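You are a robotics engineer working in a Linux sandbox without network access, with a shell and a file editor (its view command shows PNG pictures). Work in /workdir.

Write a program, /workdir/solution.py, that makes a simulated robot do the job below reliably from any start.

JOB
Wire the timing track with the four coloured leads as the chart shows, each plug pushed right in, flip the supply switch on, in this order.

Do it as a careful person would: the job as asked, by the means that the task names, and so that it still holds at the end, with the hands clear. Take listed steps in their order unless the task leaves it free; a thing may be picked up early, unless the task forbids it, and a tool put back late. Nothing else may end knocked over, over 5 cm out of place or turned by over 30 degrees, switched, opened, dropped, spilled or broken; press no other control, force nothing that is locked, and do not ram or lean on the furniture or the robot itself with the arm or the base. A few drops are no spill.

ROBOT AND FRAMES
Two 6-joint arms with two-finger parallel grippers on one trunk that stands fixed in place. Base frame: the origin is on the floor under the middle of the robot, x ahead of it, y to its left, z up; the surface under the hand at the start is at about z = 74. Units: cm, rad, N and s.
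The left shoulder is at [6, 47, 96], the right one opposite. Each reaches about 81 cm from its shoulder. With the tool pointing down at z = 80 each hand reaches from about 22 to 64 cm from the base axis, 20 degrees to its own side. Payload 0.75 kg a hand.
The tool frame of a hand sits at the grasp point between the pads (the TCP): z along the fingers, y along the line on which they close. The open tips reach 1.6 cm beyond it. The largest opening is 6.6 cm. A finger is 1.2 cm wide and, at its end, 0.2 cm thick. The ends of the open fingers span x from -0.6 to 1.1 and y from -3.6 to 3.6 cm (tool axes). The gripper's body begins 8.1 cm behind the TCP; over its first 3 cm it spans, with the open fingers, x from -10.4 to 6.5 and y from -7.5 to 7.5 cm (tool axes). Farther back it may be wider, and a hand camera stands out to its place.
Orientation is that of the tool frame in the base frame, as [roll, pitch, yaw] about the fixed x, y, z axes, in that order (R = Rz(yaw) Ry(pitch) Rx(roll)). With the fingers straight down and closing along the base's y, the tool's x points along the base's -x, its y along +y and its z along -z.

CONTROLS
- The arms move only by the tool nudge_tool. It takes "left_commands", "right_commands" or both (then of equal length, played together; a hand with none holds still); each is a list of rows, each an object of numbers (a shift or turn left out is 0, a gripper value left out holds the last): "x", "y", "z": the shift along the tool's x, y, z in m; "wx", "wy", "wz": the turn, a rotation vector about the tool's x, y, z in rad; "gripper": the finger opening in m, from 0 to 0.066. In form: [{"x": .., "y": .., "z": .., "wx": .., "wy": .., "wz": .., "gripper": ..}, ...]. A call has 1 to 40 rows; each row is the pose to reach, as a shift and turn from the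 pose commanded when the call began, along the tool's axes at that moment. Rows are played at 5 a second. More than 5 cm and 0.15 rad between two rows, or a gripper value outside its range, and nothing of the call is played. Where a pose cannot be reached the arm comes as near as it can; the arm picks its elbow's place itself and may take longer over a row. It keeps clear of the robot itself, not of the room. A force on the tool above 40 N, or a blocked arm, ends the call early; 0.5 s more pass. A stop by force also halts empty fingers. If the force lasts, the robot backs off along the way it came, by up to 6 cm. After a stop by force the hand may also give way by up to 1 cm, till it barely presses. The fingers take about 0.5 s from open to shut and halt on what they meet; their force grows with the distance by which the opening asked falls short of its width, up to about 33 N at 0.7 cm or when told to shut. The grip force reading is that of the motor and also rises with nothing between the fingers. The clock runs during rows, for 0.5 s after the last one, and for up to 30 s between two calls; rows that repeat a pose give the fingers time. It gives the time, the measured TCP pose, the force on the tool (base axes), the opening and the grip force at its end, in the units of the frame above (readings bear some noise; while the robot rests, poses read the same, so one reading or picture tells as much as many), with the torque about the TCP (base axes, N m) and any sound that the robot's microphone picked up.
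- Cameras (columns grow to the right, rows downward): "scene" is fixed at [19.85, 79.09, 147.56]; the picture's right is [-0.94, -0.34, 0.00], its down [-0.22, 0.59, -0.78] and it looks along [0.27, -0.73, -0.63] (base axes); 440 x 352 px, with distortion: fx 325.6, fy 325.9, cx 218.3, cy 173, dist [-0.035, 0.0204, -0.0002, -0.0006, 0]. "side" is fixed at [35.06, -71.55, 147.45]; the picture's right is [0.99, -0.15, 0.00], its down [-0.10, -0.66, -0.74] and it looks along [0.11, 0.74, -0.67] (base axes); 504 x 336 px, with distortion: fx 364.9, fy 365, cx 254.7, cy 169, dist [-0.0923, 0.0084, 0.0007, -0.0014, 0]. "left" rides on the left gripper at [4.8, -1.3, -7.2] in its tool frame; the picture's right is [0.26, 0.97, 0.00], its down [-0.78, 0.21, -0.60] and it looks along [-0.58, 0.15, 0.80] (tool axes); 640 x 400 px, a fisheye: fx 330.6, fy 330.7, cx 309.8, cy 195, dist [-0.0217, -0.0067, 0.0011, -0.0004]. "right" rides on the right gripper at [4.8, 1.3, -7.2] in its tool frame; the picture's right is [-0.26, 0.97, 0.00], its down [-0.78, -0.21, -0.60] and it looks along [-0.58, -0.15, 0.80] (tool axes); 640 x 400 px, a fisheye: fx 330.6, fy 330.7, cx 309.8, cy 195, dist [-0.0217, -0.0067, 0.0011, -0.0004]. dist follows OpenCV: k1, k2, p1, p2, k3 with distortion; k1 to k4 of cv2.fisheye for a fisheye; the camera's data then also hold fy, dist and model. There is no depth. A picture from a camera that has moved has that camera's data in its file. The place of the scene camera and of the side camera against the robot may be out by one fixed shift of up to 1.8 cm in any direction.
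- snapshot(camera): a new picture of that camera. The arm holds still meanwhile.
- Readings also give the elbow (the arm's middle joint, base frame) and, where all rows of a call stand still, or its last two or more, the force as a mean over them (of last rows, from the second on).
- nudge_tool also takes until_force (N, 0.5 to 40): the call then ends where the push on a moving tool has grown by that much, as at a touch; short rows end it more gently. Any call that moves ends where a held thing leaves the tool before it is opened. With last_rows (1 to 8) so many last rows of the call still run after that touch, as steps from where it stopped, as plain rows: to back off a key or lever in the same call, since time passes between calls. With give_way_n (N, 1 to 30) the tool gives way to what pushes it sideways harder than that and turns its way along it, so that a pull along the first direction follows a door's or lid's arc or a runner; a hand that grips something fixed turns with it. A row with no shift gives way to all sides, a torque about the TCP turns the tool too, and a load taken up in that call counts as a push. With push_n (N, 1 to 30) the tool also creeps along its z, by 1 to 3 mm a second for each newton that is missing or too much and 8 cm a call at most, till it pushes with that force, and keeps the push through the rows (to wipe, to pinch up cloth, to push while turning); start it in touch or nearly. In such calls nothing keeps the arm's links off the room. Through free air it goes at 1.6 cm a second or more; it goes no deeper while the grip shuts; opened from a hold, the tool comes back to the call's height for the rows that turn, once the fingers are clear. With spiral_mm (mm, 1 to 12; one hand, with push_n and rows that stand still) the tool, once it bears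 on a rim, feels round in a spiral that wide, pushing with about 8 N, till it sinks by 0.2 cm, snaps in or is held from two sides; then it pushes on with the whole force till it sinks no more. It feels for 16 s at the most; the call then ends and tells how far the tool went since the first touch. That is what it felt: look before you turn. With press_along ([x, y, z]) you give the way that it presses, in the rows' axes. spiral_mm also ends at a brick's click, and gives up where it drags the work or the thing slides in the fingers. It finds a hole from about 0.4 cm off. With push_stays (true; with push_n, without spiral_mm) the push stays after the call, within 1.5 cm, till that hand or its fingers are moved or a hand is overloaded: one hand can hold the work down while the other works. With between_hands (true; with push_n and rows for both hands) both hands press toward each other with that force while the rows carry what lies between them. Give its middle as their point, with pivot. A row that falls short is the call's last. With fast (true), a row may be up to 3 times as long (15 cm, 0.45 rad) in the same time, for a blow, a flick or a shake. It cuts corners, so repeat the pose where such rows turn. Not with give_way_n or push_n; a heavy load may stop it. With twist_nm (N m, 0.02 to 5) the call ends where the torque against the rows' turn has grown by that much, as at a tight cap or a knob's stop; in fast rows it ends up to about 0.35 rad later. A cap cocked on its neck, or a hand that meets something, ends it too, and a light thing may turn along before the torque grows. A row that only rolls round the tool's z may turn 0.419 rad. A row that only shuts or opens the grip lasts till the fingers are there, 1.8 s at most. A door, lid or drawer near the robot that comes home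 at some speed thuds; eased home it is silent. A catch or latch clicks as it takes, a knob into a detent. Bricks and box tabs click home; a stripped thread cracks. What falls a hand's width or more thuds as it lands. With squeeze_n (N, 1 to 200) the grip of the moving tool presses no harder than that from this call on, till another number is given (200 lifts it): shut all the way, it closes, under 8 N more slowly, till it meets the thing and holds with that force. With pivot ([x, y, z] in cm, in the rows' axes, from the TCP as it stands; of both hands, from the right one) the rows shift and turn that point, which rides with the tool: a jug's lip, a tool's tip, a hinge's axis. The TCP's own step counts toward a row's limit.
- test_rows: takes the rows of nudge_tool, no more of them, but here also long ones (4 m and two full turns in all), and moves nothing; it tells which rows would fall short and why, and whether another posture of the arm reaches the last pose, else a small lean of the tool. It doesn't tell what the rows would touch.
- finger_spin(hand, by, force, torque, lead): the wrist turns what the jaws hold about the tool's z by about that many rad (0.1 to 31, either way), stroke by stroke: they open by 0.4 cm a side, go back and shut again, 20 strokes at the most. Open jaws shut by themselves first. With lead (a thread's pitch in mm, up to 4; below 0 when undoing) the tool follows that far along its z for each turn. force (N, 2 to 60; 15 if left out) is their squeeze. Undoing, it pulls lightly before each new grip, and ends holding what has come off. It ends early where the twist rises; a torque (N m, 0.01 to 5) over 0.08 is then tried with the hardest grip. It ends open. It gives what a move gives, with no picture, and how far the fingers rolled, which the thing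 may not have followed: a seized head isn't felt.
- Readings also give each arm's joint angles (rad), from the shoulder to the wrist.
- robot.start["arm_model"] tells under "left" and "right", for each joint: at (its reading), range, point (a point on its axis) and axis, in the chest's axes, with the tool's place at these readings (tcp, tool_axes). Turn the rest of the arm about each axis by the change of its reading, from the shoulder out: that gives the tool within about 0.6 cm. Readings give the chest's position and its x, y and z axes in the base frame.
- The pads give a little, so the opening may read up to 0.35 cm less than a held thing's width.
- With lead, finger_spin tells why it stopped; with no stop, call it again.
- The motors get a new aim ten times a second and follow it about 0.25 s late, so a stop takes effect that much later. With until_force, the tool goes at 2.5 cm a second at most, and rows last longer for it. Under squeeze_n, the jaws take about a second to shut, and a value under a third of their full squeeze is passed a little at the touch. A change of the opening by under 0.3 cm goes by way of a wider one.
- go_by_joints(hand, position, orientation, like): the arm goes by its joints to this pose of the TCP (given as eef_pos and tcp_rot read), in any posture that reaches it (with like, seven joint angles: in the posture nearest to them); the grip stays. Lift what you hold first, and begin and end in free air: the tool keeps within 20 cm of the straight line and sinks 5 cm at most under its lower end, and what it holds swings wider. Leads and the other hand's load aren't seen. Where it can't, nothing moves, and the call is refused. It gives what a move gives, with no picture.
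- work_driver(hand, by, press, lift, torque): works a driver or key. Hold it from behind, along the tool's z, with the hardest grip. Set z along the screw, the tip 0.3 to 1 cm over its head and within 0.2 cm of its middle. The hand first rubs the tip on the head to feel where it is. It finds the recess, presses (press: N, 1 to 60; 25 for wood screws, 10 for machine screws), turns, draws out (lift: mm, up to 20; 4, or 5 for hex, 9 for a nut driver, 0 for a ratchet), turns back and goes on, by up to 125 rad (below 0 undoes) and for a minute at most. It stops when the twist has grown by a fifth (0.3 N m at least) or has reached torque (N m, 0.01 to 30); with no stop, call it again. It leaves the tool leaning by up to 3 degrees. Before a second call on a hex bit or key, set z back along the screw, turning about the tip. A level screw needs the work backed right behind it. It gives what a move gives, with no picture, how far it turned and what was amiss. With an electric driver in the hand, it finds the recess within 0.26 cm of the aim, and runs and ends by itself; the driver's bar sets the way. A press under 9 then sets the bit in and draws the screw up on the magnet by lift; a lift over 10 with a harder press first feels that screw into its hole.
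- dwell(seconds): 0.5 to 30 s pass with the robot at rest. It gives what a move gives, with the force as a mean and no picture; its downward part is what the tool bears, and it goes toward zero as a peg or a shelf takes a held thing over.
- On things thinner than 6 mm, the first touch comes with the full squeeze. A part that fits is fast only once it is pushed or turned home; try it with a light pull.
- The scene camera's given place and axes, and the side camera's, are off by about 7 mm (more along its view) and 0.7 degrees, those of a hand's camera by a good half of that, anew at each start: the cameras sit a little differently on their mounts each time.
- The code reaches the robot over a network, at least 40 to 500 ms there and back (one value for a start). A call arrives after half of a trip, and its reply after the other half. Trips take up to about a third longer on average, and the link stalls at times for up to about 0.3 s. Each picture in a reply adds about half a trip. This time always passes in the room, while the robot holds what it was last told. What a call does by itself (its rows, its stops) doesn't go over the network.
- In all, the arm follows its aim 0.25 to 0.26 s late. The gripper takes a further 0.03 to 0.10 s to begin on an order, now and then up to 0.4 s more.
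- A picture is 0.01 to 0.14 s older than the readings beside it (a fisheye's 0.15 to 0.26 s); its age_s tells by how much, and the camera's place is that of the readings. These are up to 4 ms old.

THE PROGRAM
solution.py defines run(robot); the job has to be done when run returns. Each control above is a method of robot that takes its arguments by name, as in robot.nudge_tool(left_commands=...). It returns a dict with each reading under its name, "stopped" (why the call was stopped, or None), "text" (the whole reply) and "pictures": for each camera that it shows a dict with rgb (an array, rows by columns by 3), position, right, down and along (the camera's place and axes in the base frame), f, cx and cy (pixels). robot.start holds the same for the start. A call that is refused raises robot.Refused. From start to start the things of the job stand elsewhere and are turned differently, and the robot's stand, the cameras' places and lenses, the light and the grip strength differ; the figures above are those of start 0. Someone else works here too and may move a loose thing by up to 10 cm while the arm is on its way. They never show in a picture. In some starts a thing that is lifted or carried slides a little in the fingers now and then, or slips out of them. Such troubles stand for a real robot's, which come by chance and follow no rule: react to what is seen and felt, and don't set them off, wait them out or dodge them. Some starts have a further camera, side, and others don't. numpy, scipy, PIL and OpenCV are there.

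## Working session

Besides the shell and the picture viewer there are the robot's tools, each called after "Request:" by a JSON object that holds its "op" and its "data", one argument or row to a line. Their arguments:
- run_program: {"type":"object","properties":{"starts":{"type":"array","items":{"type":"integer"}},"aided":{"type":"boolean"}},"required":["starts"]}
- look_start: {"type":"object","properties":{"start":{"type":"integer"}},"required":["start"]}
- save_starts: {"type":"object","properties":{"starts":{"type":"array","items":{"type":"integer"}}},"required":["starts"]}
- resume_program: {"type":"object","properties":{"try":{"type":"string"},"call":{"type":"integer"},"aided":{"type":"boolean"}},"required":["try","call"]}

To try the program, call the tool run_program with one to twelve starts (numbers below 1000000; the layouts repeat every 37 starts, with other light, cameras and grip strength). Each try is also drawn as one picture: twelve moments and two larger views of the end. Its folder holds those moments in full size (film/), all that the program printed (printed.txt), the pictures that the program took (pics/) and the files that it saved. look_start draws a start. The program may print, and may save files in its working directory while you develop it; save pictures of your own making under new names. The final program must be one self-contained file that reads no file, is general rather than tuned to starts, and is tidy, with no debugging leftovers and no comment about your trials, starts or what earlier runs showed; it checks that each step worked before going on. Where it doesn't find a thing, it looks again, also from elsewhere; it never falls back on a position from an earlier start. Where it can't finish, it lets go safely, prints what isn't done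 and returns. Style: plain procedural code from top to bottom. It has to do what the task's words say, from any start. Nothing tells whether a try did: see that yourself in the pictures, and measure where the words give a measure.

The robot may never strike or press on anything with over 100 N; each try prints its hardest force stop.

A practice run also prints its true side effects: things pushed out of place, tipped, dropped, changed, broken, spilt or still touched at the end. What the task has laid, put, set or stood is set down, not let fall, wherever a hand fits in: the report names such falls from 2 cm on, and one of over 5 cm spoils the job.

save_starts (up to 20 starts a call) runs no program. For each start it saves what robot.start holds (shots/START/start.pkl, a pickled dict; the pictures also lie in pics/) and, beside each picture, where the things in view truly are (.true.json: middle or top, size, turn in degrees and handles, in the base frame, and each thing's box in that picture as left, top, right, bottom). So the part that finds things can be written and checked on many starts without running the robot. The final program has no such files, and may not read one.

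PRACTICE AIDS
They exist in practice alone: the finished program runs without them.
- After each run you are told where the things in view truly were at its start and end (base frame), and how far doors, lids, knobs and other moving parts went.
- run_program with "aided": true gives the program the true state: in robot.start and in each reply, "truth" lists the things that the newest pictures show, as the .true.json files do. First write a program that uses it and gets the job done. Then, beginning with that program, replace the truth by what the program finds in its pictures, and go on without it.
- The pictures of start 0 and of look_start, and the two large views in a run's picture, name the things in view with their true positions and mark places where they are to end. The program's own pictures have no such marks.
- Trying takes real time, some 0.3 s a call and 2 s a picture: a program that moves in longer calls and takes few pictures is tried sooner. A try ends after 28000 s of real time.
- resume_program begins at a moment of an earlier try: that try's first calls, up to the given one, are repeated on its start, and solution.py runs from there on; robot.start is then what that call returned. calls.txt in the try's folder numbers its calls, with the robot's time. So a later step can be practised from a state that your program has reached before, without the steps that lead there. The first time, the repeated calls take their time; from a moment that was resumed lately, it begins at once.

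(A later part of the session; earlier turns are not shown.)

```bash
cd /workdir; cat src/a_model.py src/b_arm.py
```

```text
"""Wire the timing track as its chart shows, then switch the supply on.

Places are in cm, in the frame of the track's row of boxes: the origin lies on the table under
the supply's socket, x runs into the boxes, y along them to the left and z up. The hand cameras
find this frame from the print on the boxes, which also calibrates the arms as they work.
A plug's frame sits in the middle of its body's front face, with x along the pin.
"""
from collections import Counter
from contextlib import suppress
from functools import lru_cache
from itertools import product
from types import SimpleNamespace

import cv2
import numpy as np
from numpy.linalg import inv, norm
from scipy import ndimage
from scipy.spatial.transform import Rotation

# ---------------------------------------------------------------- the things of the job

# The chart: for each lead its socket on the timer, and the one on a gate or the supply.
CHART = {"green": ("1", "START"), "black": ("DC IN", "DC OUT"), "red": ("2", "FINISH"), "yellow": ("3", "SPLIT")}
# Boxes: x of the front, y of the middle, width, height.
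BOXES = {
    "START": (1.5, 51.0, 5.5, 7.5),
    "SPLIT": (1.5, 39.5, 5.5, 7.5),
    "timer": (0.0, 21.0, 19.9, 7.9),
    "supply": (0.0, 0.0, 8.8, 7.0),
    "FINISH": (1.5, -14.5, 5.5, 7.5),
}
# Sockets: box, y, radius of the hole.
SOCKETS = {
    "START": ("START", 51.0, 0.2),
    "SPLIT": ("SPLIT", 39.5, 0.2),
    "1": ("timer", 28.2, 0.2),
    "2": ("timer", 23.4, 0.2),
    "3": ("timer", 18.6, 0.2),
    "DC IN": ("timer", 13.8, 0.3),
    "DC OUT": ("supply", 0.0, 0.3),
    "FINISH": ("FINISH", -14.5, 0.2),
}
SOCKET_Z = 4.0
BOX_DEPTH = 12.0
TABLE_HEIGHT = 74.0  # in the base frame
TABLE_X, TABLE_Y = (-31.0, 2.5), (-32.0, 57.5)  # the free table before the boxes
# What stands on the table, by its lowest and highest corner: the boxes, the arches, the switch, the track, a tray.
OBSTACLES = np.array(
    [[[x, y - width / 2, 0], [BOX_DEPTH, y + width / 2, height]] for x, y, width, height in BOXES.values()]
    + [[[7, BOXES[gate][1] - 0.8, 0], [25, BOXES[gate][1] + 0.8, height]]
       for gate, height in (("START", 17.1), ("SPLIT", 16.1), ("FINISH", 11.6))]
    + [[[2.5, -1.2, 0], [5.7, 1.2, 8.4]], [[9, -19, 0], [23, 56, 9]], [[-6, -41, 0], [14, -20.5, 5]]])
# Print on the fronts: box, text, y of its middle, z of its base line, height of a capital.
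LABELS = [
    ("START", "START", 51.0, 6.05, 0.998),
    ("SPLIT", "SPLIT", 39.5, 5.99, 1.136),
    ("timer", "Skelvane", 25.76, 6.27, 1.113),
    ("timer", "LAP", 19.79, 6.27, 1.098),
    ("timer", "TIMER", 15.28, 6.27, 1.098),
    ("timer", "1", 28.2, 1.25, 1.166),
    ("timer", "2", 23.4, 1.25, 1.145),
    ("timer", "3", 18.6, 1.25, 1.145),
    ("timer", "DC IN", 13.8, 1.41, 0.846),
    ("supply", "12 V SUPPLY", 0.0, 5.65, 0.831),
    ("supply", "DC OUT", 0.0, 1.52, 0.594),
    ("FINISH", "FINISH", -14.5, 6.06, 0.984),
]
# The print's letters, 40 units high: width, and the strokes' middle lines.
GLYPHS = {
    " ": (16, ""),
    "1": (32, "8,32 18,37 17,3|8,3 26,3"),
    "2": (32, "6,32 12,37 21,37 26,32 24,24 8,9 5,3 26,3"),
    "3": (32, "6,32 11,37 21,37 26,30 21,23 15,21 22,19 26,12 23,5 13,3 6,8"),
    "A": (42, "6,3 21,39 36,3|12,14 30,13"),
    "C": (42, "35,31 31,36 21,37 10,34 6,20 10,7 21,2 31,5 35,10"),
    "D": (42, "8,3 8,37 24,36 33,31 36,18 32,7 20,3 8,3"),
    "E": (39, "32,37 8,36 8,3 33,3|8,20 30,20"),
    "F": (36, "8,3 8,36 30,37|8,18 29,18"),
    "H": (42, "8,3 8,37|34,2 34,37|7,21 35,21"),
    "I": (16, "8,3 8,37"),
    "L": (36, "8,37 8,3 30,3"),
    "M": (48, "7,3 9,38 24,4 39,38 41,3"),
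    "N": (42, "7,3 8,38 33,2 34,37"),
    "O": (45, "22,38 10,33 6,19 10,7 22,2 34,6 40,19 35,33 22,38"),
    "P": (39, "8,3 8,37 26,36 33,32 32,22 26,17 8,17"),
    "R": (42, "8,3 8,36 26,37 34,33 35,26 29,19 8,18|24,18 35,2"),
    "S": (39, "31,33 26,37 16,37 10,35 7,29 10,24 31,17 33,11 30,5 22,2 13,3 6,8"),
    "T": (36, "4,37 31,37|18,37 18,3"),
    "U": (42, "8,37 8,11 12,5 21,2 29,5 34,10 34,37"),
    "V": (39, "6,37 20,1 34,37"),
    "Y": (39, "6,38 19,17 32,38|20,19 19,3"),
    "a": (32, "8,25 16,29 24,25 26,4 29,3|24,17 7,14 6,5 13,2 24,8"),
    "e": (32, "6,16 27,17 23,26 16,28 9,25 5,16 9,5 17,2 24,5"),
    "k": (32, "8,38 7,3|24,27 9,12|17,17 26,3"),
    "l": (16, "8,38 8,3"),
    "n": (36, "8,28 8,3|9,23 19,28 26,27 28,21 28,3"),
    "v": (32, "5,27 16,1 27,28"),
}
KERNING = {"TA": -5, "LY": -6}
PRINT_SCALE = 25  # pixels a cm in the drawings of the fronts

PLUG_RADIUS, BODY_LENGTH, SLEEVE_LENGTH = 0.593, 3.0, 0.9
GRIP_POINT = np.array([-1.8, 0.0, 0.0])
LEAD_LENGTH = 46.0
# Pins: length, radius.
PINS = {"green": (1.4, 0.175), "yellow": (1.4, 0.175), "red": (1.4, 0.175), "black": (0.95, 0.275)}

# ---------------------------------------------------------------- the robot's hands

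MOVING_JOINTS = [0, 1, 3, 4, 5, 6]
# Points of a finger in tool axes, with y counted outward from half the opening.
FINGER_TIP = np.array([0.49, 0.0, 1.55])
FINGER_EDGES = np.array([
    [[-1.78, 0.47, -3.2], [-0.05, 0.0, 1.55]],
    [[-0.05, 0.0, 1.55], [1.03, 0.0, 1.55]],
    [[0.9, 0.24, 1.59], [1.59, 1.65, -1.78]],
])
FINGER_PARTS = [
    np.array([[-0.05, 0.0, 1.55], [1.03, 0.0, 1.55], [-0.05, 0.15, 1.55], [1.0, 0.15, 1.55], [-2.45, 0.65, -5.05],
              [-2.45, 2.54, -5.05], [1.9, 0.57, -3.69], [1.85, 1.9, -3.0], [1.9, 2.54, -3.69]]),
    np.array([[x, y, z] for x, z in ((1.9, -3.69), (2.72, -4.6), (2.89, -5.02), (2.61, -5.58), (1.23, -8.0),
                                     (-2.45, -8.0), (-2.45, -5.05)) for y in (0.108 * (1.55 - z), 2.54)]),
]
# The rest of a hand, by lowest and highest corner: the fingers' rail, the wrist, and a camera on either side.
HAND_PARTS = np.array([[[-2.5, -7.5, -9.7], [1.5, 7.5, -7.3]], [[-3.5, -3.5, -20], [3.5, 3.5, -9.7]],
                       [[-11.5, -2.4, -13.5], [-3.5, 2.4, -10]], [[2.5, -3.0, -10.5], [6.5, 3.0, -7]]])


class GiveUp(Exception):
    """A step can't be done."""


# ---------------------------------------------------------------- poses

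ABOUT_TURN = np.diag([-1.0, -1.0, 1.0, 1.0])


def turn(vector):
    return cv2.Rodrigues(np.asarray(vector, float))[0]


def rigid(position=(0, 0, 0), rotation=(0, 0, 0)):
    """A 4 x 4 pose from a position and a rotation vector or matrix."""
    pose = np.eye(4)
    pose[:3, :3] = turn(rotation) if np.ndim(rotation) == 1 else Rotation.from_matrix(rotation).as_matrix()
    pose[:3, 3] = position
    return pose


def carry(pose, points):
    return np.asarray(points, float) @ pose[:3, :3].T + pose[:3, 3]


def nudged(pose, step):
    """The pose shifted by step[:3] and turned about its own origin by step[3:], in the outer axes."""
    out = pose.copy()
    out[:3, 3] += step[:3]
    if len(step) > 3:
        out[:3, :3] = turn(step[3:]) @ pose[:3, :3]
    return out


def step_between(start, end):
    return np.r_[end[:3, 3] - start[:3, 3], Rotation.from_matrix(end[:3, :3] @ start[:3, :3].T).as_rotvec()]


def cross_matrix(v):
    return np.cross(np.eye(3), v)


def wrapped(angle):
    return (angle + np.pi) % (2 * np.pi) - np.pi


def tool_pose(tip, yaw=0.0, tilt=0.0, roll=0.0):
    """The tool with the fingertips at tip, facing along yaw, the fingers tilted ahead and rolled about that way."""
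    axes = turn([0, 0, yaw]) @ turn([roll, 0, 0]) @ turn([0, np.pi - tilt, 0])
    return rigid(tip - axes @ FINGER_TIP, axes)


def facing(tool):
    return np.arctan2(-tool[1, 0], -tool[0, 0])


def heading(plug):
    return np.arctan2(plug[1, 0], plug[0, 0])


def socket_place(name):
    box, y, _ = SOCKETS[name]
    return np.array([BOXES[box][0], y, SOCKET_Z])


# ---------------------------------------------------------------- arms

OFFSET_SPREAD = np.radians([1.2, 1.0, 1.2, 3.0, 3.0, 4.0])
PLAY_SPREAD = np.array([0.2, 0.2, 0.2, 0.01, 0.01, 0.01])
# How far (rad) the joints come to rest behind their command, by weight and friction: turning forward, turning back.
LAGS = np.array([[3.5, -9, 1, 1, 1, 5], [-4.5, -34, -15.5, -1, -2, -5]]) / 1000
COMPLIANCE = np.array([10, 3.7, 3.7, 12, 8, 45]) / 1000  # rad for a N m


def set_up(robot):
    """All that is known about the robot and the table.

    cell.state holds the place and turn of the boxes in the base frame and, for each arm, the offsets
    of its joint readings and the play that is left over at the tool; cell.cov is its covariance.
    """
    cell = SimpleNamespace(robot=robot, hands=[], state=np.zeros(28), fronts=draw_fronts(), seated={},
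                           tries=Counter(), stops=0, chance=np.random.default_rng(0))
    cell.cov = np.diag(np.r_[2.0, 2.0, 0.7, 0.02, OFFSET_SPREAD, PLAY_SPREAD, OFFSET_SPREAD, PLAY_SPREAD] ** 2)
    chest = rigid(robot.start["chest position"], np.transpose(robot.start["chest axes"]))
    for name, side, slot in (("left", 1, 4), ("right", -1, 16)):
        model = robot.start["arm_model"][name]
        at, limits, points, axes = (np.array(model[key])[MOVING_JOINTS] for key in ("at", "range", "point", "axis"))
        cell.hands.append(SimpleNamespace(
            name=name, side=side, offsets=slice(slot, slot + 6), play=slice(slot + 6, slot + 12),
            at=at, limits=limits, points=carry(chest, points),
            axes=axes / norm(axes, axis=1)[:, None] @ chest[:3, :3].T,
            home=chest @ rigid(model["tcp"], np.transpose(model["tool_axes"])), read=None, load=None,
            lags=LAGS.copy(), ways=np.zeros(6)))
    take_readings(cell, robot.start)
    for hand in cell.hands:
        hand.aim = hand.read
        hand.mount = inv(hand.read) @ given_pose(robot.start["pictures"][hand.name])
    return cell


def take_readings(cell, reply):
    """Notes the readings. What is known of an arm's play fades as the arm moves."""
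    for hand in cell.hands:
        turned = Rotation.from_euler("xyz", reply[hand.name + "_tcp_rot"]).as_matrix()
        read = rigid(reply[hand.name + "_eef_pos"], turned)
        if hand.read is not None:
            step = step_between(hand.read, read)
            kept = np.exp(-norm(step[:3]) / 30 - norm(step[3:]))
            cell.state[hand.play] *= kept
            cell.cov[hand.play] *= kept
            cell.cov[:, hand.play] *= kept
            cell.cov[hand.play, hand.play] += (1 - kept ** 2) * np.diag(PLAY_SPREAD ** 2)
        hand.read = read
        rounded = np.array(reply[hand.name + "_joint angles"])[MOVING_JOINTS]
        fine = solve_joints(hand, read, rounded)
        hand.joints = rounded if fine is None else fine
        hand.width = reply[hand.name + "_gripper_width"]
        hand.force = np.array(reply[hand.name + "_contact_force"])


def forward(hand, joints):
    """The tool's pose in the base frame at these joint angles, and the joints' axes and points."""
    rotation, shift, axes, points = np.eye(3), np.zeros(3), [], []
    for axis, point, angle in zip(hand.axes, hand.points, joints - hand.at):
        axes.append(rotation @ axis)
        points.append(rotation @ point + shift)
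        rotation = rotation @ turn(axis * angle)
        shift = points[-1] - rotation @ point
    pose = rigid(shift)
    pose[:3, :3] = rotation
    return pose @ hand.home, np.array(axes), np.array(points)


def solve_joints(hand, pose, joints):
    """The joint angles nearest to the given ones for a pose in the base frame, or None."""
    for _ in range(40):
        now, axes, points = forward(hand, joints)
        weight = np.array([1, 1, 1, 20, 20, 20])
        error = step_between(now, pose) * weight
        if norm(error) < 1e-3:
            return joints
        jacobian = np.c_[np.cross(axes, now[:3, 3] - points), axes].T * weight[:, None]
        step = np.linalg.solve(jacobian.T @ jacobian + 0.05 * np.eye(6), jacobian.T @ error)
        joints = joints + step * min(1.0, 0.35 / abs(step).max())
    return None


def boxes_in_base(state):
    return rigid(state[:3], [0, 0, state[3]])


def true_tool(cell, hand, state=None):
    """Where the tool truly is."""
    state = cell.state if state is None else state
    pose = forward(hand, hand.joints + state[hand.offsets])[0]
    return nudged(inv(boxes_in_base(state)) @ pose, state[hand.play])


def posture(cell, hand, tool, near=None):
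    """The joint readings at which the tool truly has this pose, or None.

    They lie near the given ones, else the elbow is up and the wrist bent down.
    """
    pose = boxes_in_base(cell.state) @ nudged(tool, -cell.state[hand.play])
    if near is None:
        reach = pose[:3, 3] - hand.points[1]
        near = np.array([-hand.side * np.arctan2(reach[1], reach[0]), 0.6, 1.7, 0.0, 0.85, 0.0])
        start, axes, _ = forward(hand, near)
        near[5] = wrapped(facing(pose) - facing(start)) * np.sign(axes[5, 2])
    joints = solve_joints(hand, pose, near + cell.state[hand.offsets])
    return None if joints is None else wrapped(joints - cell.state[hand.offsets])


def ease(hand, joints):
    """How far (rad) the arm is from a joint's stop, a straight elbow or a straight wrist; below 0 it's too near."""
    if joints is None:
        return -1.0
    to_stop = np.minimum(joints - hand.limits[:, 0], hand.limits[:, 1] - joints).min()
    return min(to_stop - 0.06, (joints[2] - 0.5) / 2, joints[4] - 0.15, 1.9 - abs(joints[3]))


def line(start, end, stride=3.0, swing=None):
    """Poses on the straight way between two, turning about the vertical by swing (else the short way)."""
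    if swing is None:
        swing = wrapped(facing(end) - facing(start))
    rest = step_between(start, nudged(end, [0, 0, 0, 0, 0, -swing]))
    count = int(np.ceil(max(norm(rest[:3]) / stride, (abs(swing) + norm(rest[3:])) / 0.13, 1)))
    return [nudged(nudged(start, rest * part), [0, 0, 0, 0, 0, swing * part])
            for part in np.arange(1, count + 1) / count]


def swing_between(cell, hand, start, end):
    """The turn about the vertical between two true poses, the way round that the wrist allows."""
    swing = wrapped(facing(end) - facing(start))
    first, last = posture(cell, hand, start), posture(cell, hand, end)
    if first is None or last is None:
        return swing
    by_joints = forward(hand, (first + last) / 2)[1][:, 2] @ (last - first)
    return by_joints + wrapped(swing - by_joints)


def way_through(cell, hand, tools, stride=3.0):
    return [tool for start, end in zip(tools, tools[1:])
            for tool in line(start, end, stride, swing_between(cell, hand, start, end))]


def within_reach(cell, hand, *tools, margin=0.0):
    """Whether the arm can take these poses and the straight ways between them."""
    return (all(ease(hand, posture(cell, hand, tool)) >= margin for tool in tools)
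            and all(ease(hand, posture(cell, hand, tool)) > -0.03 for tool in way_through(cell, hand, tools)[::2]))


def lag_scale(hand, joints):
    """The shoulder's lag grows with the reach."""
    return np.r_[1, norm((forward(hand, joints)[0][:3, 3] - hand.points[1])[:2]) / 50, 1, 1, 1, 1]


def aim_for(hand, joints):
    """The pose to command so that the joints, turning the way they do, come to rest at these angles."""
    lags = (hand.lags[0] * (1 + hand.ways) + hand.lags[1] * (1 - hand.ways)) / 2
    return forward(hand, joints + lags * lag_scale(hand, joints))[0]


def realign(cell, hand):
    """Commands the hand's present pose in absolute terms, as rows count from a pose that a stop leaves unknown."""
    hand.ways = np.zeros(6)
    hand.aim = aim_for(hand, hand.joints)
    try:
        reply = cell.robot.go_by_joints(
            hand=hand.name, position=hand.aim[:3, 3].tolist(), like=np.insert(hand.joints, 2, 0.0).tolist(),
            orientation=Rotation.from_matrix(hand.aim[:3, :3]).as_euler("xyz").tolist())
    except cell.robot.Refused:
        hand.aim = hand.read
    else:
        take_readings(cell, reply)
        trace_move(cell, hand, reply, 0, 'BY JOINTS')  #D


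def play(cell, hand, aims, opening, wait):
    """Commands these poses in turn, and the opening after a wait of some rows. Gives the last reply's text."""
    aims = [aim for start, end in zip([hand.aim] + aims, aims) for aim in line(start, end, 4.8)]
    for first in range(0, len(aims), 40):
        rows = []
        for aim in aims[first:first + 40]:
            step = step_between(np.eye(4), inv(hand.aim) @ aim) / [100, 100, 100, 1, 1, 1]
            rows.append(dict(zip(("x", "y", "z", "wx", "wy", "wz"), map(float, step))))
            if opening is not None and len(rows) > wait:
                rows[-1]["gripper"] = min(float(opening) / 100, 0.066)
        try:
            reply = cell.robot.nudge_tool(**{hand.name + "_commands": rows})
        except cell.robot.Refused as reason:
            raise GiveUp(f"a move was refused: {reason}") from reason
        hand.aim = aim
        take_readings(cell, reply)
        trace_move(cell, hand, reply, len(rows), '')  #D
        if reply["stopped"]:
            cell.stops += 1
            realign(cell, hand)
            raise GiveUp(f"the {hand.name} hand was stopped: {reply['stopped']}")
    return reply["text"]


def steer(cell, hand, path, opening=None, wait=0):
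    """Leads the joints through these angles, against their friction. Gives the text of the reply."""
    aims = []
    for before, joints in zip([hand.joints] + path, path):
        hand.ways = np.clip(hand.ways + (joints - before) / 0.001, -1, 1)
        aims.append(aim_for(hand, joints))
    hand.target = path[-1]  #D
    return play(cell, hand, aims + aims[-1:], opening, wait)


def joint_path(cell, hand, tools, stride):
    """The joint angles on straight ways through true poses. A stretch out of reach is bridged by the joints."""
    path, skipped = [hand.joints], 0
    for tool in way_through(cell, hand, [true_tool(cell, hand), *tools], stride):
        joints = posture(cell, hand, tool, path[-1])
        skipped += 1
        if ease(hand, joints) > -0.035 and abs(joints - path[-1]).max() < 0.6 * skipped:
            path += list(np.linspace(path[-1], joints, skipped + 1)[1:])
            skipped = 0
    if skipped:
        raise GiveUp(f"the {hand.name} arm doesn't reach that far")
    return path[1:]


def move(cell, hand, *tools, stride=3.0, opening=None, free=True):
    """Goes through these true poses. From a move in free air it learns how far the joints trail."""
    start, path = hand.joints, joint_path(cell, hand, tools, stride)
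    text = steer(cell, hand, path, opening)
    behind = (path[-1] - hand.joints) / lag_scale(hand, hand.joints)
    if free and abs(behind[:3]).max() < 0.015:
        turning = hand.ways * (abs(hand.ways) == 1) * (abs(path[-1] - start) > 0.002)
        hand.lags += (0.3 * abs(turning) + np.outer([0.12, -0.12], turning)) * np.clip(behind, -0.005, 0.005)
        hand.lags = np.clip(hand.lags, LAGS - 0.012, LAGS + 0.012)
    elif free:
        realign(cell, hand)
        text = move(cell, hand, tools[-1], stride=stride, free=False)
    return text


def shift(cell, hand, step, stride=1.5, **options):
    return move(cell, hand, nudged(true_tool(cell, hand), step), stride=stride, **options)


def push(cell, hand, goal, force):
    """Goes slowly to a pose, leaning into the way so that the fingertips would bear on it with this force (N)."""
    path = joint_path(cell, hand, [goal], 0.2)
    pose, axes, points = forward(hand, path[-1])
    torques = np.cross(axes, carry(pose, FINGER_TIP) - points) @ boxes_in_base(cell.state)[:3, :3] @ force / 100
    path += path[-1:] * max(4 - len(path), 0)
    return steer(cell, hand, [joints + COMPLIANCE * torques * (index + 1) / len(path)
                              for index, joints in enumerate(path)])


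def set_opening(cell, hand, opening):
    """Lets the arm relax where it is, then opens or shuts the fingers."""
    hand.ways = np.zeros(6)
    steer(cell, hand, [hand.joints] * 4, opening, wait=2)


def distance_to_obstacles(points, seated=()):
    """How far points are from what stands on the table and from the plugs in these sockets."""
    plug = np.array([[-BODY_LENGTH - SLEEVE_LENGTH, -PLUG_RADIUS, -PLUG_RADIUS], [0, PLUG_RADIUS, PLUG_RADIUS]])
    boxes, points = np.array([*OBSTACLES, *(plug + socket_place(socket) for socket in seated)]), points[:, None]
    return norm(np.maximum(np.maximum(boxes[:, 0] - points, points - boxes[:, 1]), 0), axis=2).min(1)


@lru_cache
def hand_points(opening):
    points = [np.stack(np.meshgrid(*(np.linspace(low, high, int((high - low) / 1.5) + 2) for low, high in part.T)), -1)
              for part in HAND_PARTS]
    for part in FINGER_PARTS:
        for side in (1, -1):
            corners = finger_points(part, side, opening)
            points.append(np.linspace(corners, corners[2], 6))
    return np.vstack([part.reshape(-1, 3) for part in points])


def clearance(cell, tool, opening):
    return distance_to_obstacles(carry(tool, hand_points(round(opening, 1))), cell.seated).min()


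def travel(cell, hand, goal, opening):
    """Takes an empty hand to a pose, by a way above and before the boxes if the straight one is tight."""
    start = true_tool(cell, hand)
    wide = max(opening, hand.width)
    least = min(2.0, clearance(cell, start, wide), clearance(cell, goal, wide)) - 0.2
    for height, back in ((0, 9), (8, -8), (12, -14), (20, -18)):
        stops = [nudged(tool, [min(back - tool[0, 3], 0), 0, max(height - tool[2, 3], 0)]) for tool in (start, goal)]
        if all(clearance(cell, tool, wide) > least for tool in line(*stops, swing=swing_between(cell, hand, *stops))):
            break
    stops = [stop for stop, end in zip(stops, (start, goal)) if norm(stop - end) > 0]
    move(cell, hand, *stops, goal, stride=4.0, opening=opening)
```

```bash
cd /workdir; cat src/c_see.py src/d_plugs.py
```

```text
# ---------------------------------------------------------------- pictures

def given_pose(picture):
    return rigid(picture["position"], np.transpose([picture["right"], picture["down"], picture["along"]]))


def project(view, points, pose=None):
    """Pixels of points, seen from the view's own pose or another."""
    x, y, z = np.moveaxis(carry(inv(view.pose if pose is None else pose), points), -1, 0)
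    lens = view.lens
    k = lens.get("dist", np.zeros(5))
    if lens.get("model") == "fisheye":
        radius = np.hypot(x, y) + 1e-9
        angle = np.arctan2(radius, z)
        square = np.minimum(angle, 1.5) ** 2
        scale = angle * (1 + square * (k[0] + square * (k[1] + square * (k[2] + square * k[3])))) / radius
    else:
        z = np.maximum(z, 1e-3)
        square = np.minimum((x * x + y * y) / z ** 2, 1.5)
        scale = (1 + square * (k[0] + square * (k[1] + square * k[4]))) / z
    return np.stack([lens["f"] * scale * x + lens["cx"], lens.get("fy", lens["f"]) * scale * y + lens["cy"]], -1)


def sample(image, pixels, outside=0):
    """The image's values at pixels, given as rows by columns by 2."""
    pixels = np.clip(pixels, -1e4, 1e4).astype(np.float32)
    return cv2.remap(image.astype(np.float32, copy=False), pixels, None, cv2.INTER_LINEAR, borderValue=outside)


def shadow(view, solids, pose=None, margin=0):
    """The mask of the pixels that convex solids, given by their corners, cover."""
    mask = np.zeros(view.grey.shape, np.uint8)
    for corners in solids:
        parts = np.linspace(0, 0.5, 4)[:, None, None, None]
        points = corners[None, :, None] * parts + corners[None, None] * (1 - parts)
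        pixels = np.clip(project(view, points.reshape(-1, 3), pose), -2000, 2000)
        cv2.fillConvexPoly(mask, cv2.convexHull(np.round(pixels * 8).astype(np.int32)), 1, shift=3)
    return grown(mask, margin)


def grown(mask, margin):
    disc = cv2.getStructuringElement(cv2.MORPH_ELLIPSE, (2 * margin + 1, 2 * margin + 1))
    return cv2.dilate(mask.astype(np.uint8), disc) > 0


def finger_points(points, side, width):
    return (points + [0, width / 2, 0]) * [1, side, 1]


def make_view(picture, pose):
    rgb = picture["rgb"].astype(np.float32)
    lens = {key: value for key, value in picture.items() if key != "rgb"}
    return SimpleNamespace(rgb=rgb, grey=cv2.cvtColor(rgb, cv2.COLOR_RGB2GRAY), lens=lens, pose=pose)


def look(cell, hand):
    """A new picture of the hand's camera, with the pixels that its nearer finger and both fingers hide."""
    picture = cell.robot.snapshot(camera=hand.name)["pictures"][hand.name]
    view = make_view(picture, true_tool(cell, hand) @ hand.mount)
    mask_fingers(view, hand)
    sort_colours(view)
    trace_view(view, hand)  #D
    return view


def mask_fingers(view, hand):
    near, far = (shadow(view, [finger_points(part, side, hand.width) for part in FINGER_PARTS], hand.mount, 2)
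                 for side in (-hand.side, hand.side))
    rows, columns = np.indices(view.grey.shape)
    rim = np.hypot(columns - view.lens["cx"], rows - view.lens["cy"]) > 0.98 * view.lens["f"]
    view.near_finger, view.hidden = near, near | far | rim


def find_edges(image, pixels, normals, reach):
    """Along each normal: how far away the image falls most steeply, and how steeply (per pixel).

    In a colour image, the fall is that from the colour at the inner end to the one at the outer end.
    """
    steps = np.arange(-reach - 1, reach + 1.01, 0.25)
    profiles = sample(image, pixels[:, None] + steps[:, None] * normals[:, None])
    if profiles.ndim == 3:
        contrast = profiles[:, :4].mean(1) - profiles[:, -4:].mean(1)
        profiles = np.einsum("nsc,nc->ns", profiles, contrast / (norm(contrast, axis=1)[:, None] + 1e-6))
    fall = -4 * ndimage.gaussian_filter1d(profiles, 2.5, axis=1, order=1, mode="nearest")[:, 3:-3]
    best = fall.argmax(1)
    inside = (best > 0) & (best < fall.shape[1] - 1)
    return steps[3:-3][best], fall.max(1) * inside


def fit_edges(pixels_at, guess, spread, found, normals, weights, tolerance):
    """The parameters, near zero within spread, that lay pixels_at(parameters) on the edges found."""
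    for _ in range(4):
        pixels = pixels_at(guess)
        misses = ((found - pixels) * normals).sum(1)
        jacobian = np.stack([((pixels_at(guess + 1e-4 * unit) - pixels) * normals).sum(1) / 1e-4
                             for unit in np.eye(len(guess))], 1)
        trust = weights / (tolerance ** 2 * (1 + (misses / tolerance) ** 2 / 2) ** 2)
        information = jacobian.T * trust @ jacobian + np.diag(spread ** -2.0)
        guess = guess + np.linalg.solve(information, jacobian.T @ (trust * misses) - guess / spread ** 2)
    return guess, misses


def calibrate_mount(hand, view):
    """Finds how the camera sits on the hand from the outline of the open fingers. Tells whether that worked."""
    points, ahead = [], []
    for side in (1, -1):
        for (start, end), count in zip(finger_points(FINGER_EDGES, side, hand.width), (16, 5, 16)):
            points.append(np.linspace(start, end, count + 2)[1:-1])
            ahead.append(points[-1] + 1e-3 * side * (end - start))
    points, ahead = np.vstack(points), np.vstack(ahead)

    def pixels_at(step, where=points):
        return project(view, where, nudged(hand.mount, step))

    def normals_at(step):
        along = pixels_at(step, ahead) - pixels_at(step)
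        return along[:, ::-1] * [1, -1] / norm(along, axis=1)[:, None]

    soft = cv2.GaussianBlur(np.minimum(view.grey, 140), (0, 0), 2)
    shifts = np.mgrid[-1:1.01:0.125, -1:1.01:0.125, -1.2:1.21:0.2].reshape(3, -1).T
    pixels, normals = project(view, points - shifts[:, None], hand.mount), normals_at(np.zeros(6))
    contrast = sample(soft, pixels + 4 * normals) - sample(soft, pixels - 4 * normals)
    step = np.r_[shifts[contrast.mean(1).argmax()], 0, 0, 0]
    spread = np.array([0.4, 0.4, 0.4, 0.004, 0.004, 0.004])
    for reach in (7, 3, 2):
        pixels, normals = pixels_at(step), normals_at(step)
        away, steepness = find_edges(-view.grey, pixels, normals, reach)
        step, misses = fit_edges(pixels_at, step, spread, pixels + away[:, None] * normals, normals,
                                 steepness > 6, reach / 4)
    if np.mean((steepness > 6) & (abs(misses) < 0.8)) < 0.75:
        return False
    hand.mount = nudged(hand.mount, step)
    return True


# ---------------------------------------------------------------- finding the boxes

def lay_out(text):
    """The letters of a text as lists of strokes, about the middle of its base line, one unit high."""
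    letters, x = [], 0
    for index, letter in enumerate(text):
        width, strokes = GLYPHS[letter]
        if strokes:
            letters.append([np.array([point.split(",") for point in stroke.split()], float) + [x, 0]
                            for stroke in strokes.split("|")])
        x += width + KERNING.get(text[index:index + 2], 0)
    return [[(stroke - [x / 2, 0]) / 40 for stroke in strokes] for strokes in letters]


def draw_fronts():
    """For each box a drawing of its front, and the marks on it (letters and sockets) to look for."""
    fronts, fine, border = [], 4 * PRINT_SCALE, 3.0
    for box, (x, middle, width, height) in BOXES.items():
        corner = np.array([middle + width / 2 + border, height + border])
        size = np.round(np.array([width + 2 * border, height + 2 * border]) * PRINT_SCALE).astype(int)
        ink = np.zeros(4 * size[::-1], np.uint8)
        marks = []
        for _, text, y, z, tall in (label for label in LABELS if label[0] == box):
            for strokes in lay_out(text):
                strokes = [stroke * [-tall, tall] + [y, z] for stroke in strokes]
                lines = [np.round(((corner - stroke) * fine + 1.5) * 8).astype(np.int32) for stroke in strokes]
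                cv2.polylines(ink, lines, False, 255, round(0.18 * tall * fine), shift=3)
                ends = np.vstack(strokes)
                marks.append((np.r_[x, (ends.min(0) + ends.max(0)) / 2], None))
        drawing = ink.astype(np.float32) / 255
        z, y = corner[::-1, None, None] - (np.indices(drawing.shape) - 1.5) / fine
        for name, (owner, place, radius) in SOCKETS.items():
            if owner == box:
                distance = np.hypot(y - place, z - SOCKET_Z)
                ring, hole = (0.1, -0.5) if box in ("timer", "supply") else (0.45, -0.1)
                drawing[distance < radius + 0.11] = ring
                drawing[distance < radius] = hole
                marks.append((socket_place(name), name))
        plain = (abs(y - middle) < width / 2 - 0.25) & (z > 0.3) & (z < height - 0.2)
        fronts.append(SimpleNamespace(
            corner=np.r_[x, corner], marks=marks, plain=plain[::4, ::4],
            drawing=cv2.resize(drawing, None, fx=0.25, fy=0.25, interpolation=cv2.INTER_AREA)))
    return fronts


def match_mark(view, hidden, front, place, socket, doubt):
    """Looks for a mark as far around its place as the doubt about the camera's pose asks.

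    Gives its shift on the front, the noise of that, and how the shift depends on the camera's pose.
    """
    ray = place - view.pose[:3, 3]
    grain = norm(ray) / view.lens["f"] * np.hypot(1, ray[1:] / ray[0])
    if ray[0] < 0.45 * norm(ray) or grain.max() > (0.12 if socket else 0.17):
        return None
    jacobian = np.c_[-ray[1:] / ray[0], np.eye(2)] @ np.c_[-np.eye(3), cross_matrix(ray)]
    search = np.clip(3.5 * np.sqrt(np.diag(jacobian @ doubt @ jacobian.T).max()), 0.25, 7.0)
    if socket and search > 1.5:
        return None
    half = [0.56, 0.56] if socket else [np.clip(1.5 * search, 0.64, 2.0), 0.8]
    (wide, tall), reach = np.round(np.array(half) * PRINT_SCALE).astype(int), int(search * PRINT_SCALE)
    column, row = np.round((front.corner - place)[1:] * PRINT_SCALE).astype(int)
    skip = 2 if search > 1.5 else 1
    reach -= reach % skip
    rows, columns = np.mgrid[row - tall - reach:row + tall + reach + 1:skip,
                             column - wide - reach:column + wide + reach + 1:skip]
    if not -100 < project(view, place)[0] < view.grey.shape[1] + 100:
        return None
    pixels = project(view, front.corner - np.dstack([0 * rows, columns, rows]) / PRINT_SCALE)
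    seen = (sample(hidden, pixels, 1) < 0.01).astype(np.float32)
    if not seen.any():
        return None
    blur = np.maximum(0.9 * grain * PRINT_SCALE, skip - 0.4)
    window = np.s_[row - tall:row + tall + 1:skip, column - wide:column + wide + 1:skip]
    pattern = cv2.GaussianBlur(front.drawing, (0, 0), sigmaX=blur[0], sigmaY=blur[1])[window]
    scores = masked_correlation(sample(view.grey, pixels), seen, pattern, front.plain[window].astype(np.float32))
    v, u = np.unravel_index(scores.argmax(), scores.shape)
    near = scores[max(v - 1, 0):v + 2, max(u - 1, 0):u + 2]
    if scores[v, u] < 0.7 or near.shape != (3, 3) or near.min() == 0:
        return None
    mixed = (near[0, 2] + near[2, 0] - near[0, 0] - near[2, 2]) / 4
    bend = np.array([[2 * near[1, 1] - near[1, 0] - near[1, 2], mixed],
                     [mixed, 2 * near[1, 1] - near[0, 1] - near[2, 1]]])
    if np.linalg.eigvalsh(bend)[0] < 0.002:
        return None
    peak = np.array([u, v]) + np.linalg.solve(bend, [near[1, 2] - near[1, 0], near[2, 1] - near[0, 1]]) / 2
    noise = np.diag((0.006 if socket else 0.015) ** 2 + (0.15 * grain) ** 2 + (0.02 * search) ** 2)
    noise += 0.15 * (1 - scores[v, u]) * inv(bend) * (skip / PRINT_SCALE) ** 2
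    return SimpleNamespace(shift=(reach - peak * skip) / PRINT_SCALE, noise=noise, jacobian=jacobian,
                           score=scores[v, u], socket=socket, place=place)


def masked_correlation(image, seen, pattern, valid):
    """Normalised correlation over the pixels that count in both; 0 where too little of the pattern is seen."""
    def total(a, b):
        return cv2.matchTemplate(a * seen, b * valid, cv2.TM_CCORR).astype(float)

    image = image - image[seen > 0].mean()
    count = np.maximum(total(seen, valid), 1)
    image_sum, pattern_sum = total(image, valid), total(seen, pattern)
    image_power = total(image ** 2, valid) - image_sum ** 2 / count
    pattern_power = total(seen, pattern ** 2) - pattern_sum ** 2 / count
    product = total(image, pattern) - image_sum * pattern_sum / count
    enough = (pattern_power > 0.45 * valid.sum() * pattern[valid > 0].var()) & (image_power > 4 * count)
    return np.where(enough, product / np.sqrt(np.maximum(image_power * pattern_power, 1e-6)), 0)


def consensus(matches, step, doubt):
    """The change of the camera's pose that most matches agree on, its covariance, and these matches."""
    best = (np.zeros(6), doubt, [])
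    matches = sorted(matches, key=lambda match: -match.score)
    for seed in matches[:8]:
        mean, cov, agreed = np.zeros(6), doubt, []
        for match in [seed] + [other for other in matches if other is not seed]:
            surprise = match.shift + match.jacobian @ (step - mean)
            weight = inv(match.jacobian @ cov @ match.jacobian.T + match.noise)
            if surprise @ weight @ surprise < 16:
                gain = cov @ match.jacobian.T @ weight
                mean, cov = mean + gain @ surprise, cov - gain @ match.jacobian @ cov
                agreed.append(match)
        if sum(match.score ** 4 for match in agreed) > sum(match.score ** 4 for match in best[2]):
            best = (mean, cov, agreed)
    return best


def locate(cell, hand, view, covered=False):
    """Corrects the view's pose and the arm's calibration by the print in the picture. Gives the marks used."""
    expected = true_tool(cell, hand) @ hand.mount
    jacobian = np.stack([step_between(expected, true_tool(cell, hand, cell.state + 1e-4 * unit) @ hand.mount) / 1e-4
                         for unit in np.eye(len(cell.state))], 1)
    doubt = left = jacobian @ cell.cov @ jacobian.T
    hidden, step = (view.hidden | covered).astype(np.float32), np.zeros(6)
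    for attempt in range(4):
        view.pose = nudged(expected, step)
        matches = [match_mark(view, hidden, front, place, socket, left)
                   for front in cell.fronts for place, socket in front.marks]
        before = step
        step, left, agreed = consensus([match for match in matches if match], step, doubt)
        if not agreed or (attempt and norm((step - before) * [1, 1, 1, 15, 15, 15]) < 0.1):
            break
    if len(agreed) < (2 if np.trace(doubt[:3, :3]) < 0.3 else 5):
        view.pose = expected
        return []
    gain = cell.cov @ jacobian.T @ inv(doubt)
    cell.state += gain @ step
    cell.cov -= gain @ (doubt - left) @ gain.T
    cell.cov = (cell.cov + cell.cov.T) / 2
    view.pose = nudged(expected, step)
    cell.state[hand.play] += step_between(true_tool(cell, hand), view.pose @ inv(hand.mount))
    cell.cov[hand.play, hand.play] += np.diag((0.15 * PLAY_SPREAD) ** 2)
    return agreed


def find_timer(cell, pictures):
    """Sets the boxes' frame roughly, from the teal timer in these pictures. Tells whether it's seen."""
    _, middle, width, height = BOXES["timer"]
    x, y = np.mgrid[25:95:0.5, -60:60:0.5]
    votes = np.zeros(x.shape, np.float32)
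    for picture in pictures:
        view = make_view(picture, given_pose(picture))
        red, green, blue = np.moveaxis(cv2.GaussianBlur(view.rgb, (0, 0), 1), -1, 0)
        teal = (np.minimum(green, blue) - red > 0.25 * green + 4) & (blue > 0.92 * green) & (blue < 1.35 * green)
        for z in TABLE_HEIGHT + height * np.array([0.1, 0.5, 0.9]):
            votes += sample(teal, project(view, np.dstack([x, y, 0 * x + z]))) / 3
    fit = cv2.blur(votes, (int(2 * width), 17)) - cv2.blur(votes, (int(2 * width) + 20, 37))
    best = np.unravel_index(fit.argmax(), fit.shape)
    if fit[best] > 0.25:
        cell.state[:3] = x[best] - BOX_DEPTH / 2, y[best] - middle, TABLE_HEIGHT
    return fit[best] > 0.25


# ---------------------------------------------------------------- finding the plugs

TINTS = {"green": (-0.25, 1.0, -0.75), "yellow": (0.1, 0.9, -1.0), "red": (1.0, -0.9, -0.1)}
PLUG_MIDDLE = np.array([-BODY_LENGTH / 2, 0.0, 0.0])
ON_TABLE = np.array([0.4, 0.4, 0.06, 0.15, 0.04, 0.12])  # how far a plug's pose may be out, in its own axes


def sort_colours(view):
    """Balances the view's colours by the white table, and marks the pixels of each lead's colour."""
    x, y = np.mgrid[TABLE_X[0]:TABLE_X[1]:0.5, TABLE_Y[0]:TABLE_Y[1]:0.5]
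    pixels = project(view, np.dstack([x, y, 0 * x]))
    table = sample(view.rgb, pixels)[sample(view.hidden, pixels, 1) < 0.01]
    if len(table) < 100:
        table = view.rgb[~view.hidden]
    bright = table.sum(1)
    view.balanced = view.rgb / np.median(table[bright >= np.median(bright)], axis=0)
    red, green, blue = np.moveaxis(cv2.GaussianBlur(view.balanced, (0, 0), 0.7), -1, 0)
    top = np.maximum(np.maximum(red, green), blue)
    tints = np.array([green - np.maximum(red, blue), np.minimum(red, green) - blue, red - np.maximum(green, blue)])
    tinted = tints.max(0) > 0.16 * top + 0.03
    view.colours = {name: tinted & (tints.argmax(0) == index) for index, name in enumerate(TINTS)}
    view.colours["black"] = ~tinted & (top < 0.5)


def ring(x, radius, count):
    angles = (np.arange(count) + 0.5) * 2 * np.pi / count
    return np.c_[np.full(count, x), np.c_[np.cos(angles), np.sin(angles)] * radius / np.cos(np.pi / count)]


def plug_solids(colour):
    """The corners of a plug's body, its sleeve, the first bit of its lead, and its pin."""
    back, end = -BODY_LENGTH, -BODY_LENGTH - SLEEVE_LENGTH
    length, radius = PINS[colour]
    return [np.r_[ring(0, PLUG_RADIUS, 8), ring(back, PLUG_RADIUS, 8)], np.r_[ring(back, 0.38, 16), ring(end, 0.28, 16)],
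            np.r_[ring(end, 0.22, 8), ring(end - 1.2, 0.3, 8)], np.r_[ring(0, radius, 8), ring(length, radius, 8)]]


def plug_outline(view, colour, pose):
    """Points of the plug (own axes) on the outline of its body and sleeve, and the outline's normals there."""
    solids = plug_solids(colour)
    pixels = [project(view, carry(pose, corners)).astype(np.float32) for corners in solids]
    hulls = [cv2.convexHull(corners, returnPoints=False)[:, 0] for corners in pixels]
    points, normals = [], []
    for part in (0, 1):
        for start, end in zip(hulls[part], np.roll(hulls[part], -1)):
            along = pixels[part][end] - pixels[part][start]
            count = int(min(norm(along) / 2.5, 30))
            points += list(np.linspace(solids[part][start], solids[part][end], 2 * count + 1)[1::2])
            normals += [[along[1], -along[0], part]] * count
    points, normals = np.reshape(points, (-1, 3)), np.reshape(normals, (-1, 3))
    free = [all(cv2.pointPolygonTest(pixels[other][hulls[other]], tuple(pixel), True) < -1.5
                for other in range(4) if other != part)
            for pixel, part in zip(project(view, carry(pose, points)), normals[:, 2])]
    return points[free], normals[free, :2] / norm(normals[free, :2], axis=1)[:, None]


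def fit_plug(view, colour, pose, spread, search=True):
    """Lays a plug's outline on the picture, from a pose that is right within spread.

    Gives the pose, and the share of the outline in view that lies on an edge.
    """
    def pose_at(step):
        return pose @ rigid(PLUG_MIDDLE + step[:3], step[3:]) @ rigid(-PLUG_MIDDLE)

    if colour == "black":
        image, hidden, faint = -np.sqrt(np.minimum(view.balanced.mean(2), 0.9)), view.hidden, 0.012
    else:
        image, hidden, faint = view.balanced @ np.float32(TINTS[colour]), view.near_finger, 0.02
    others = np.any([view.colours[name] for name in TINTS if name != colour], axis=0)
    hidden, step = grown(hidden | grown(others, 1), 1).astype(np.float32), np.zeros(6)
    points, normals = plug_outline(view, colour, pose)
    if search and len(points):
        draws = np.random.default_rng(0).normal(size=(2000, 6)) * np.linspace(0, 1.8, 2000)[:, None] ** 0.5
        turns = Rotation.from_rotvec(draws[:, 3:] * spread[3:] * [0, 1, 1]).as_matrix()
        places = (points - PLUG_MIDDLE) @ turns.transpose(0, 2, 1) + (PLUG_MIDDLE + draws[:, :3] * spread[:3])[:, None]
        pixels = project(view, carry(pose, places))
        soft = cv2.GaussianBlur(image, (0, 0), 2)
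        contrast = (sample(soft, pixels - 3 * normals) - sample(soft, pixels + 3 * normals)) / faint
        scores = (np.tanh(contrast / 8) * (1 - sample(hidden, pixels, 1))).mean(1) - 0.004 * (draws ** 2).sum(1)
        step = draws[scores.argmax()] * spread * [1, 1, 1, 0, 1, 1]
    for reach in (6, 4, 2, 2):
        points, normals = plug_outline(view, colour, pose_at(step))
        pixels = project(view, carry(pose_at(step), points))
        seen = sample(hidden, pixels[None], 1)[0] < 0.01 if len(points) else []
        if sum(seen) < max(8, 0.2 * len(points)):
            return pose, 0.0
        points, pixels, normals = points[seen], pixels[seen], normals[seen]
        away, steepness = find_edges(image, pixels, normals, reach)
        step, misses = fit_edges(lambda guess: project(view, carry(pose_at(guess), points)), step, spread,
                                 pixels + away[:, None] * normals, normals, 0.4 * (steepness > faint), reach / 4)
    return pose_at(step), np.mean((steepness > faint) & (abs(misses) < 1.0))


def spot_plugs(view, colour):
    """The plugs of this colour that lie on the table in this view, the clearest first."""
    mask = view.colours[colour].astype(np.float32)
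    mask[np.any([view.hidden] + [view.colours[name] for name in CHART if name != colour], axis=0)] = 0.5
    x, y = np.mgrid[TABLE_X[0]:TABLE_X[1]:0.2, TABLE_Y[0]:TABLE_Y[1]:0.2]
    places = np.dstack([x, y, 0 * x + PLUG_RADIUS])
    rays = places - view.pose[:3, 3]
    plan = (sample(mask, project(view, places)) > 0.6) & (norm(rays[..., :2], axis=2) < -1.6 * rays[..., 2])
    depth = 0.2 * cv2.distanceTransform(plan.astype(np.uint8), cv2.DIST_L2, 5)
    places = places[(depth > 0.45) & (cv2.dilate(depth, np.ones((9, 9))) < 1.5)]
    places = places[distance_to_obstacles(places) > 0]
    places = places[::len(places) // 500 + 1]
    if not len(places):
        return []
    yaws = np.arange(48) * np.pi / 24
    turns = Rotation.from_euler("z", yaws[:, None]).as_matrix()

    def share(along, across):
        points = np.array([[a, b, 0] for a in along for b in across]) @ turns.transpose(0, 2, 1)
        return sample(mask, project(view, (places[:, None, None] + points).reshape(-1, len(points[0]), 3)), 0.5).mean(1)

    body, tail = share((-1.3, -0.7, 0, 0.7, 1.3), (-0.45, 0, 0.45)), share((1.9, 2.4, 2.8, 3.2) * -np.ones(4), (-0.1, 0.1))
    around = share((-1.2, 0, 1.2), (-1.1, 1.1)) + share((-3.0, -2.4, 2.1), (-0.6, 0.6)) + share((2.8, 3.3), (-0.1, 0.1))
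    scores = (2 * body + tail - 0.6 * around).reshape(len(places), -1) / 3
    plugs = []
    while scores.max() > 0.75 and len(plugs) < 3:
        place, yaw = np.unravel_index(scores.argmax(), scores.shape)
        pose, match = fit_plug(view, colour, rigid(places[place], turns[yaw]) @ rigid(-PLUG_MIDDLE), ON_TABLE, False)
        if match > 0.4:
            plugs.append(SimpleNamespace(colour=colour, pose=pose, clarity=scores[place, yaw] + 0.2 * match))
        scores[norm(places - places[place], axis=1) < 3.5] = 0
    return sorted(plugs, key=lambda plug: -plug.clarity)


def find_lead(view, colour, spot):
    """The place and direction of a lead on the table near a spot, or None."""
    along, across = np.mgrid[-1.2:1.21:0.1, -1.4:1.41:0.05]
    points = np.dstack([along, across, 0 * along])
    points = points[sample(view.colours[colour] & ~view.hidden, project(view, carry(spot, points))) > 0.5]
    if len(points) < 60 or np.ptp(points[:, 0]) < 1.0:
        return None
    slope, offset = np.polyfit(points[:, 0], points[:, 1], 1)
    if np.std(points[:, 1] - slope * points[:, 0]) > 0.25:
        return None
    return spot @ rigid([0, offset, 0], [0, 0, np.arctan(slope)])
```

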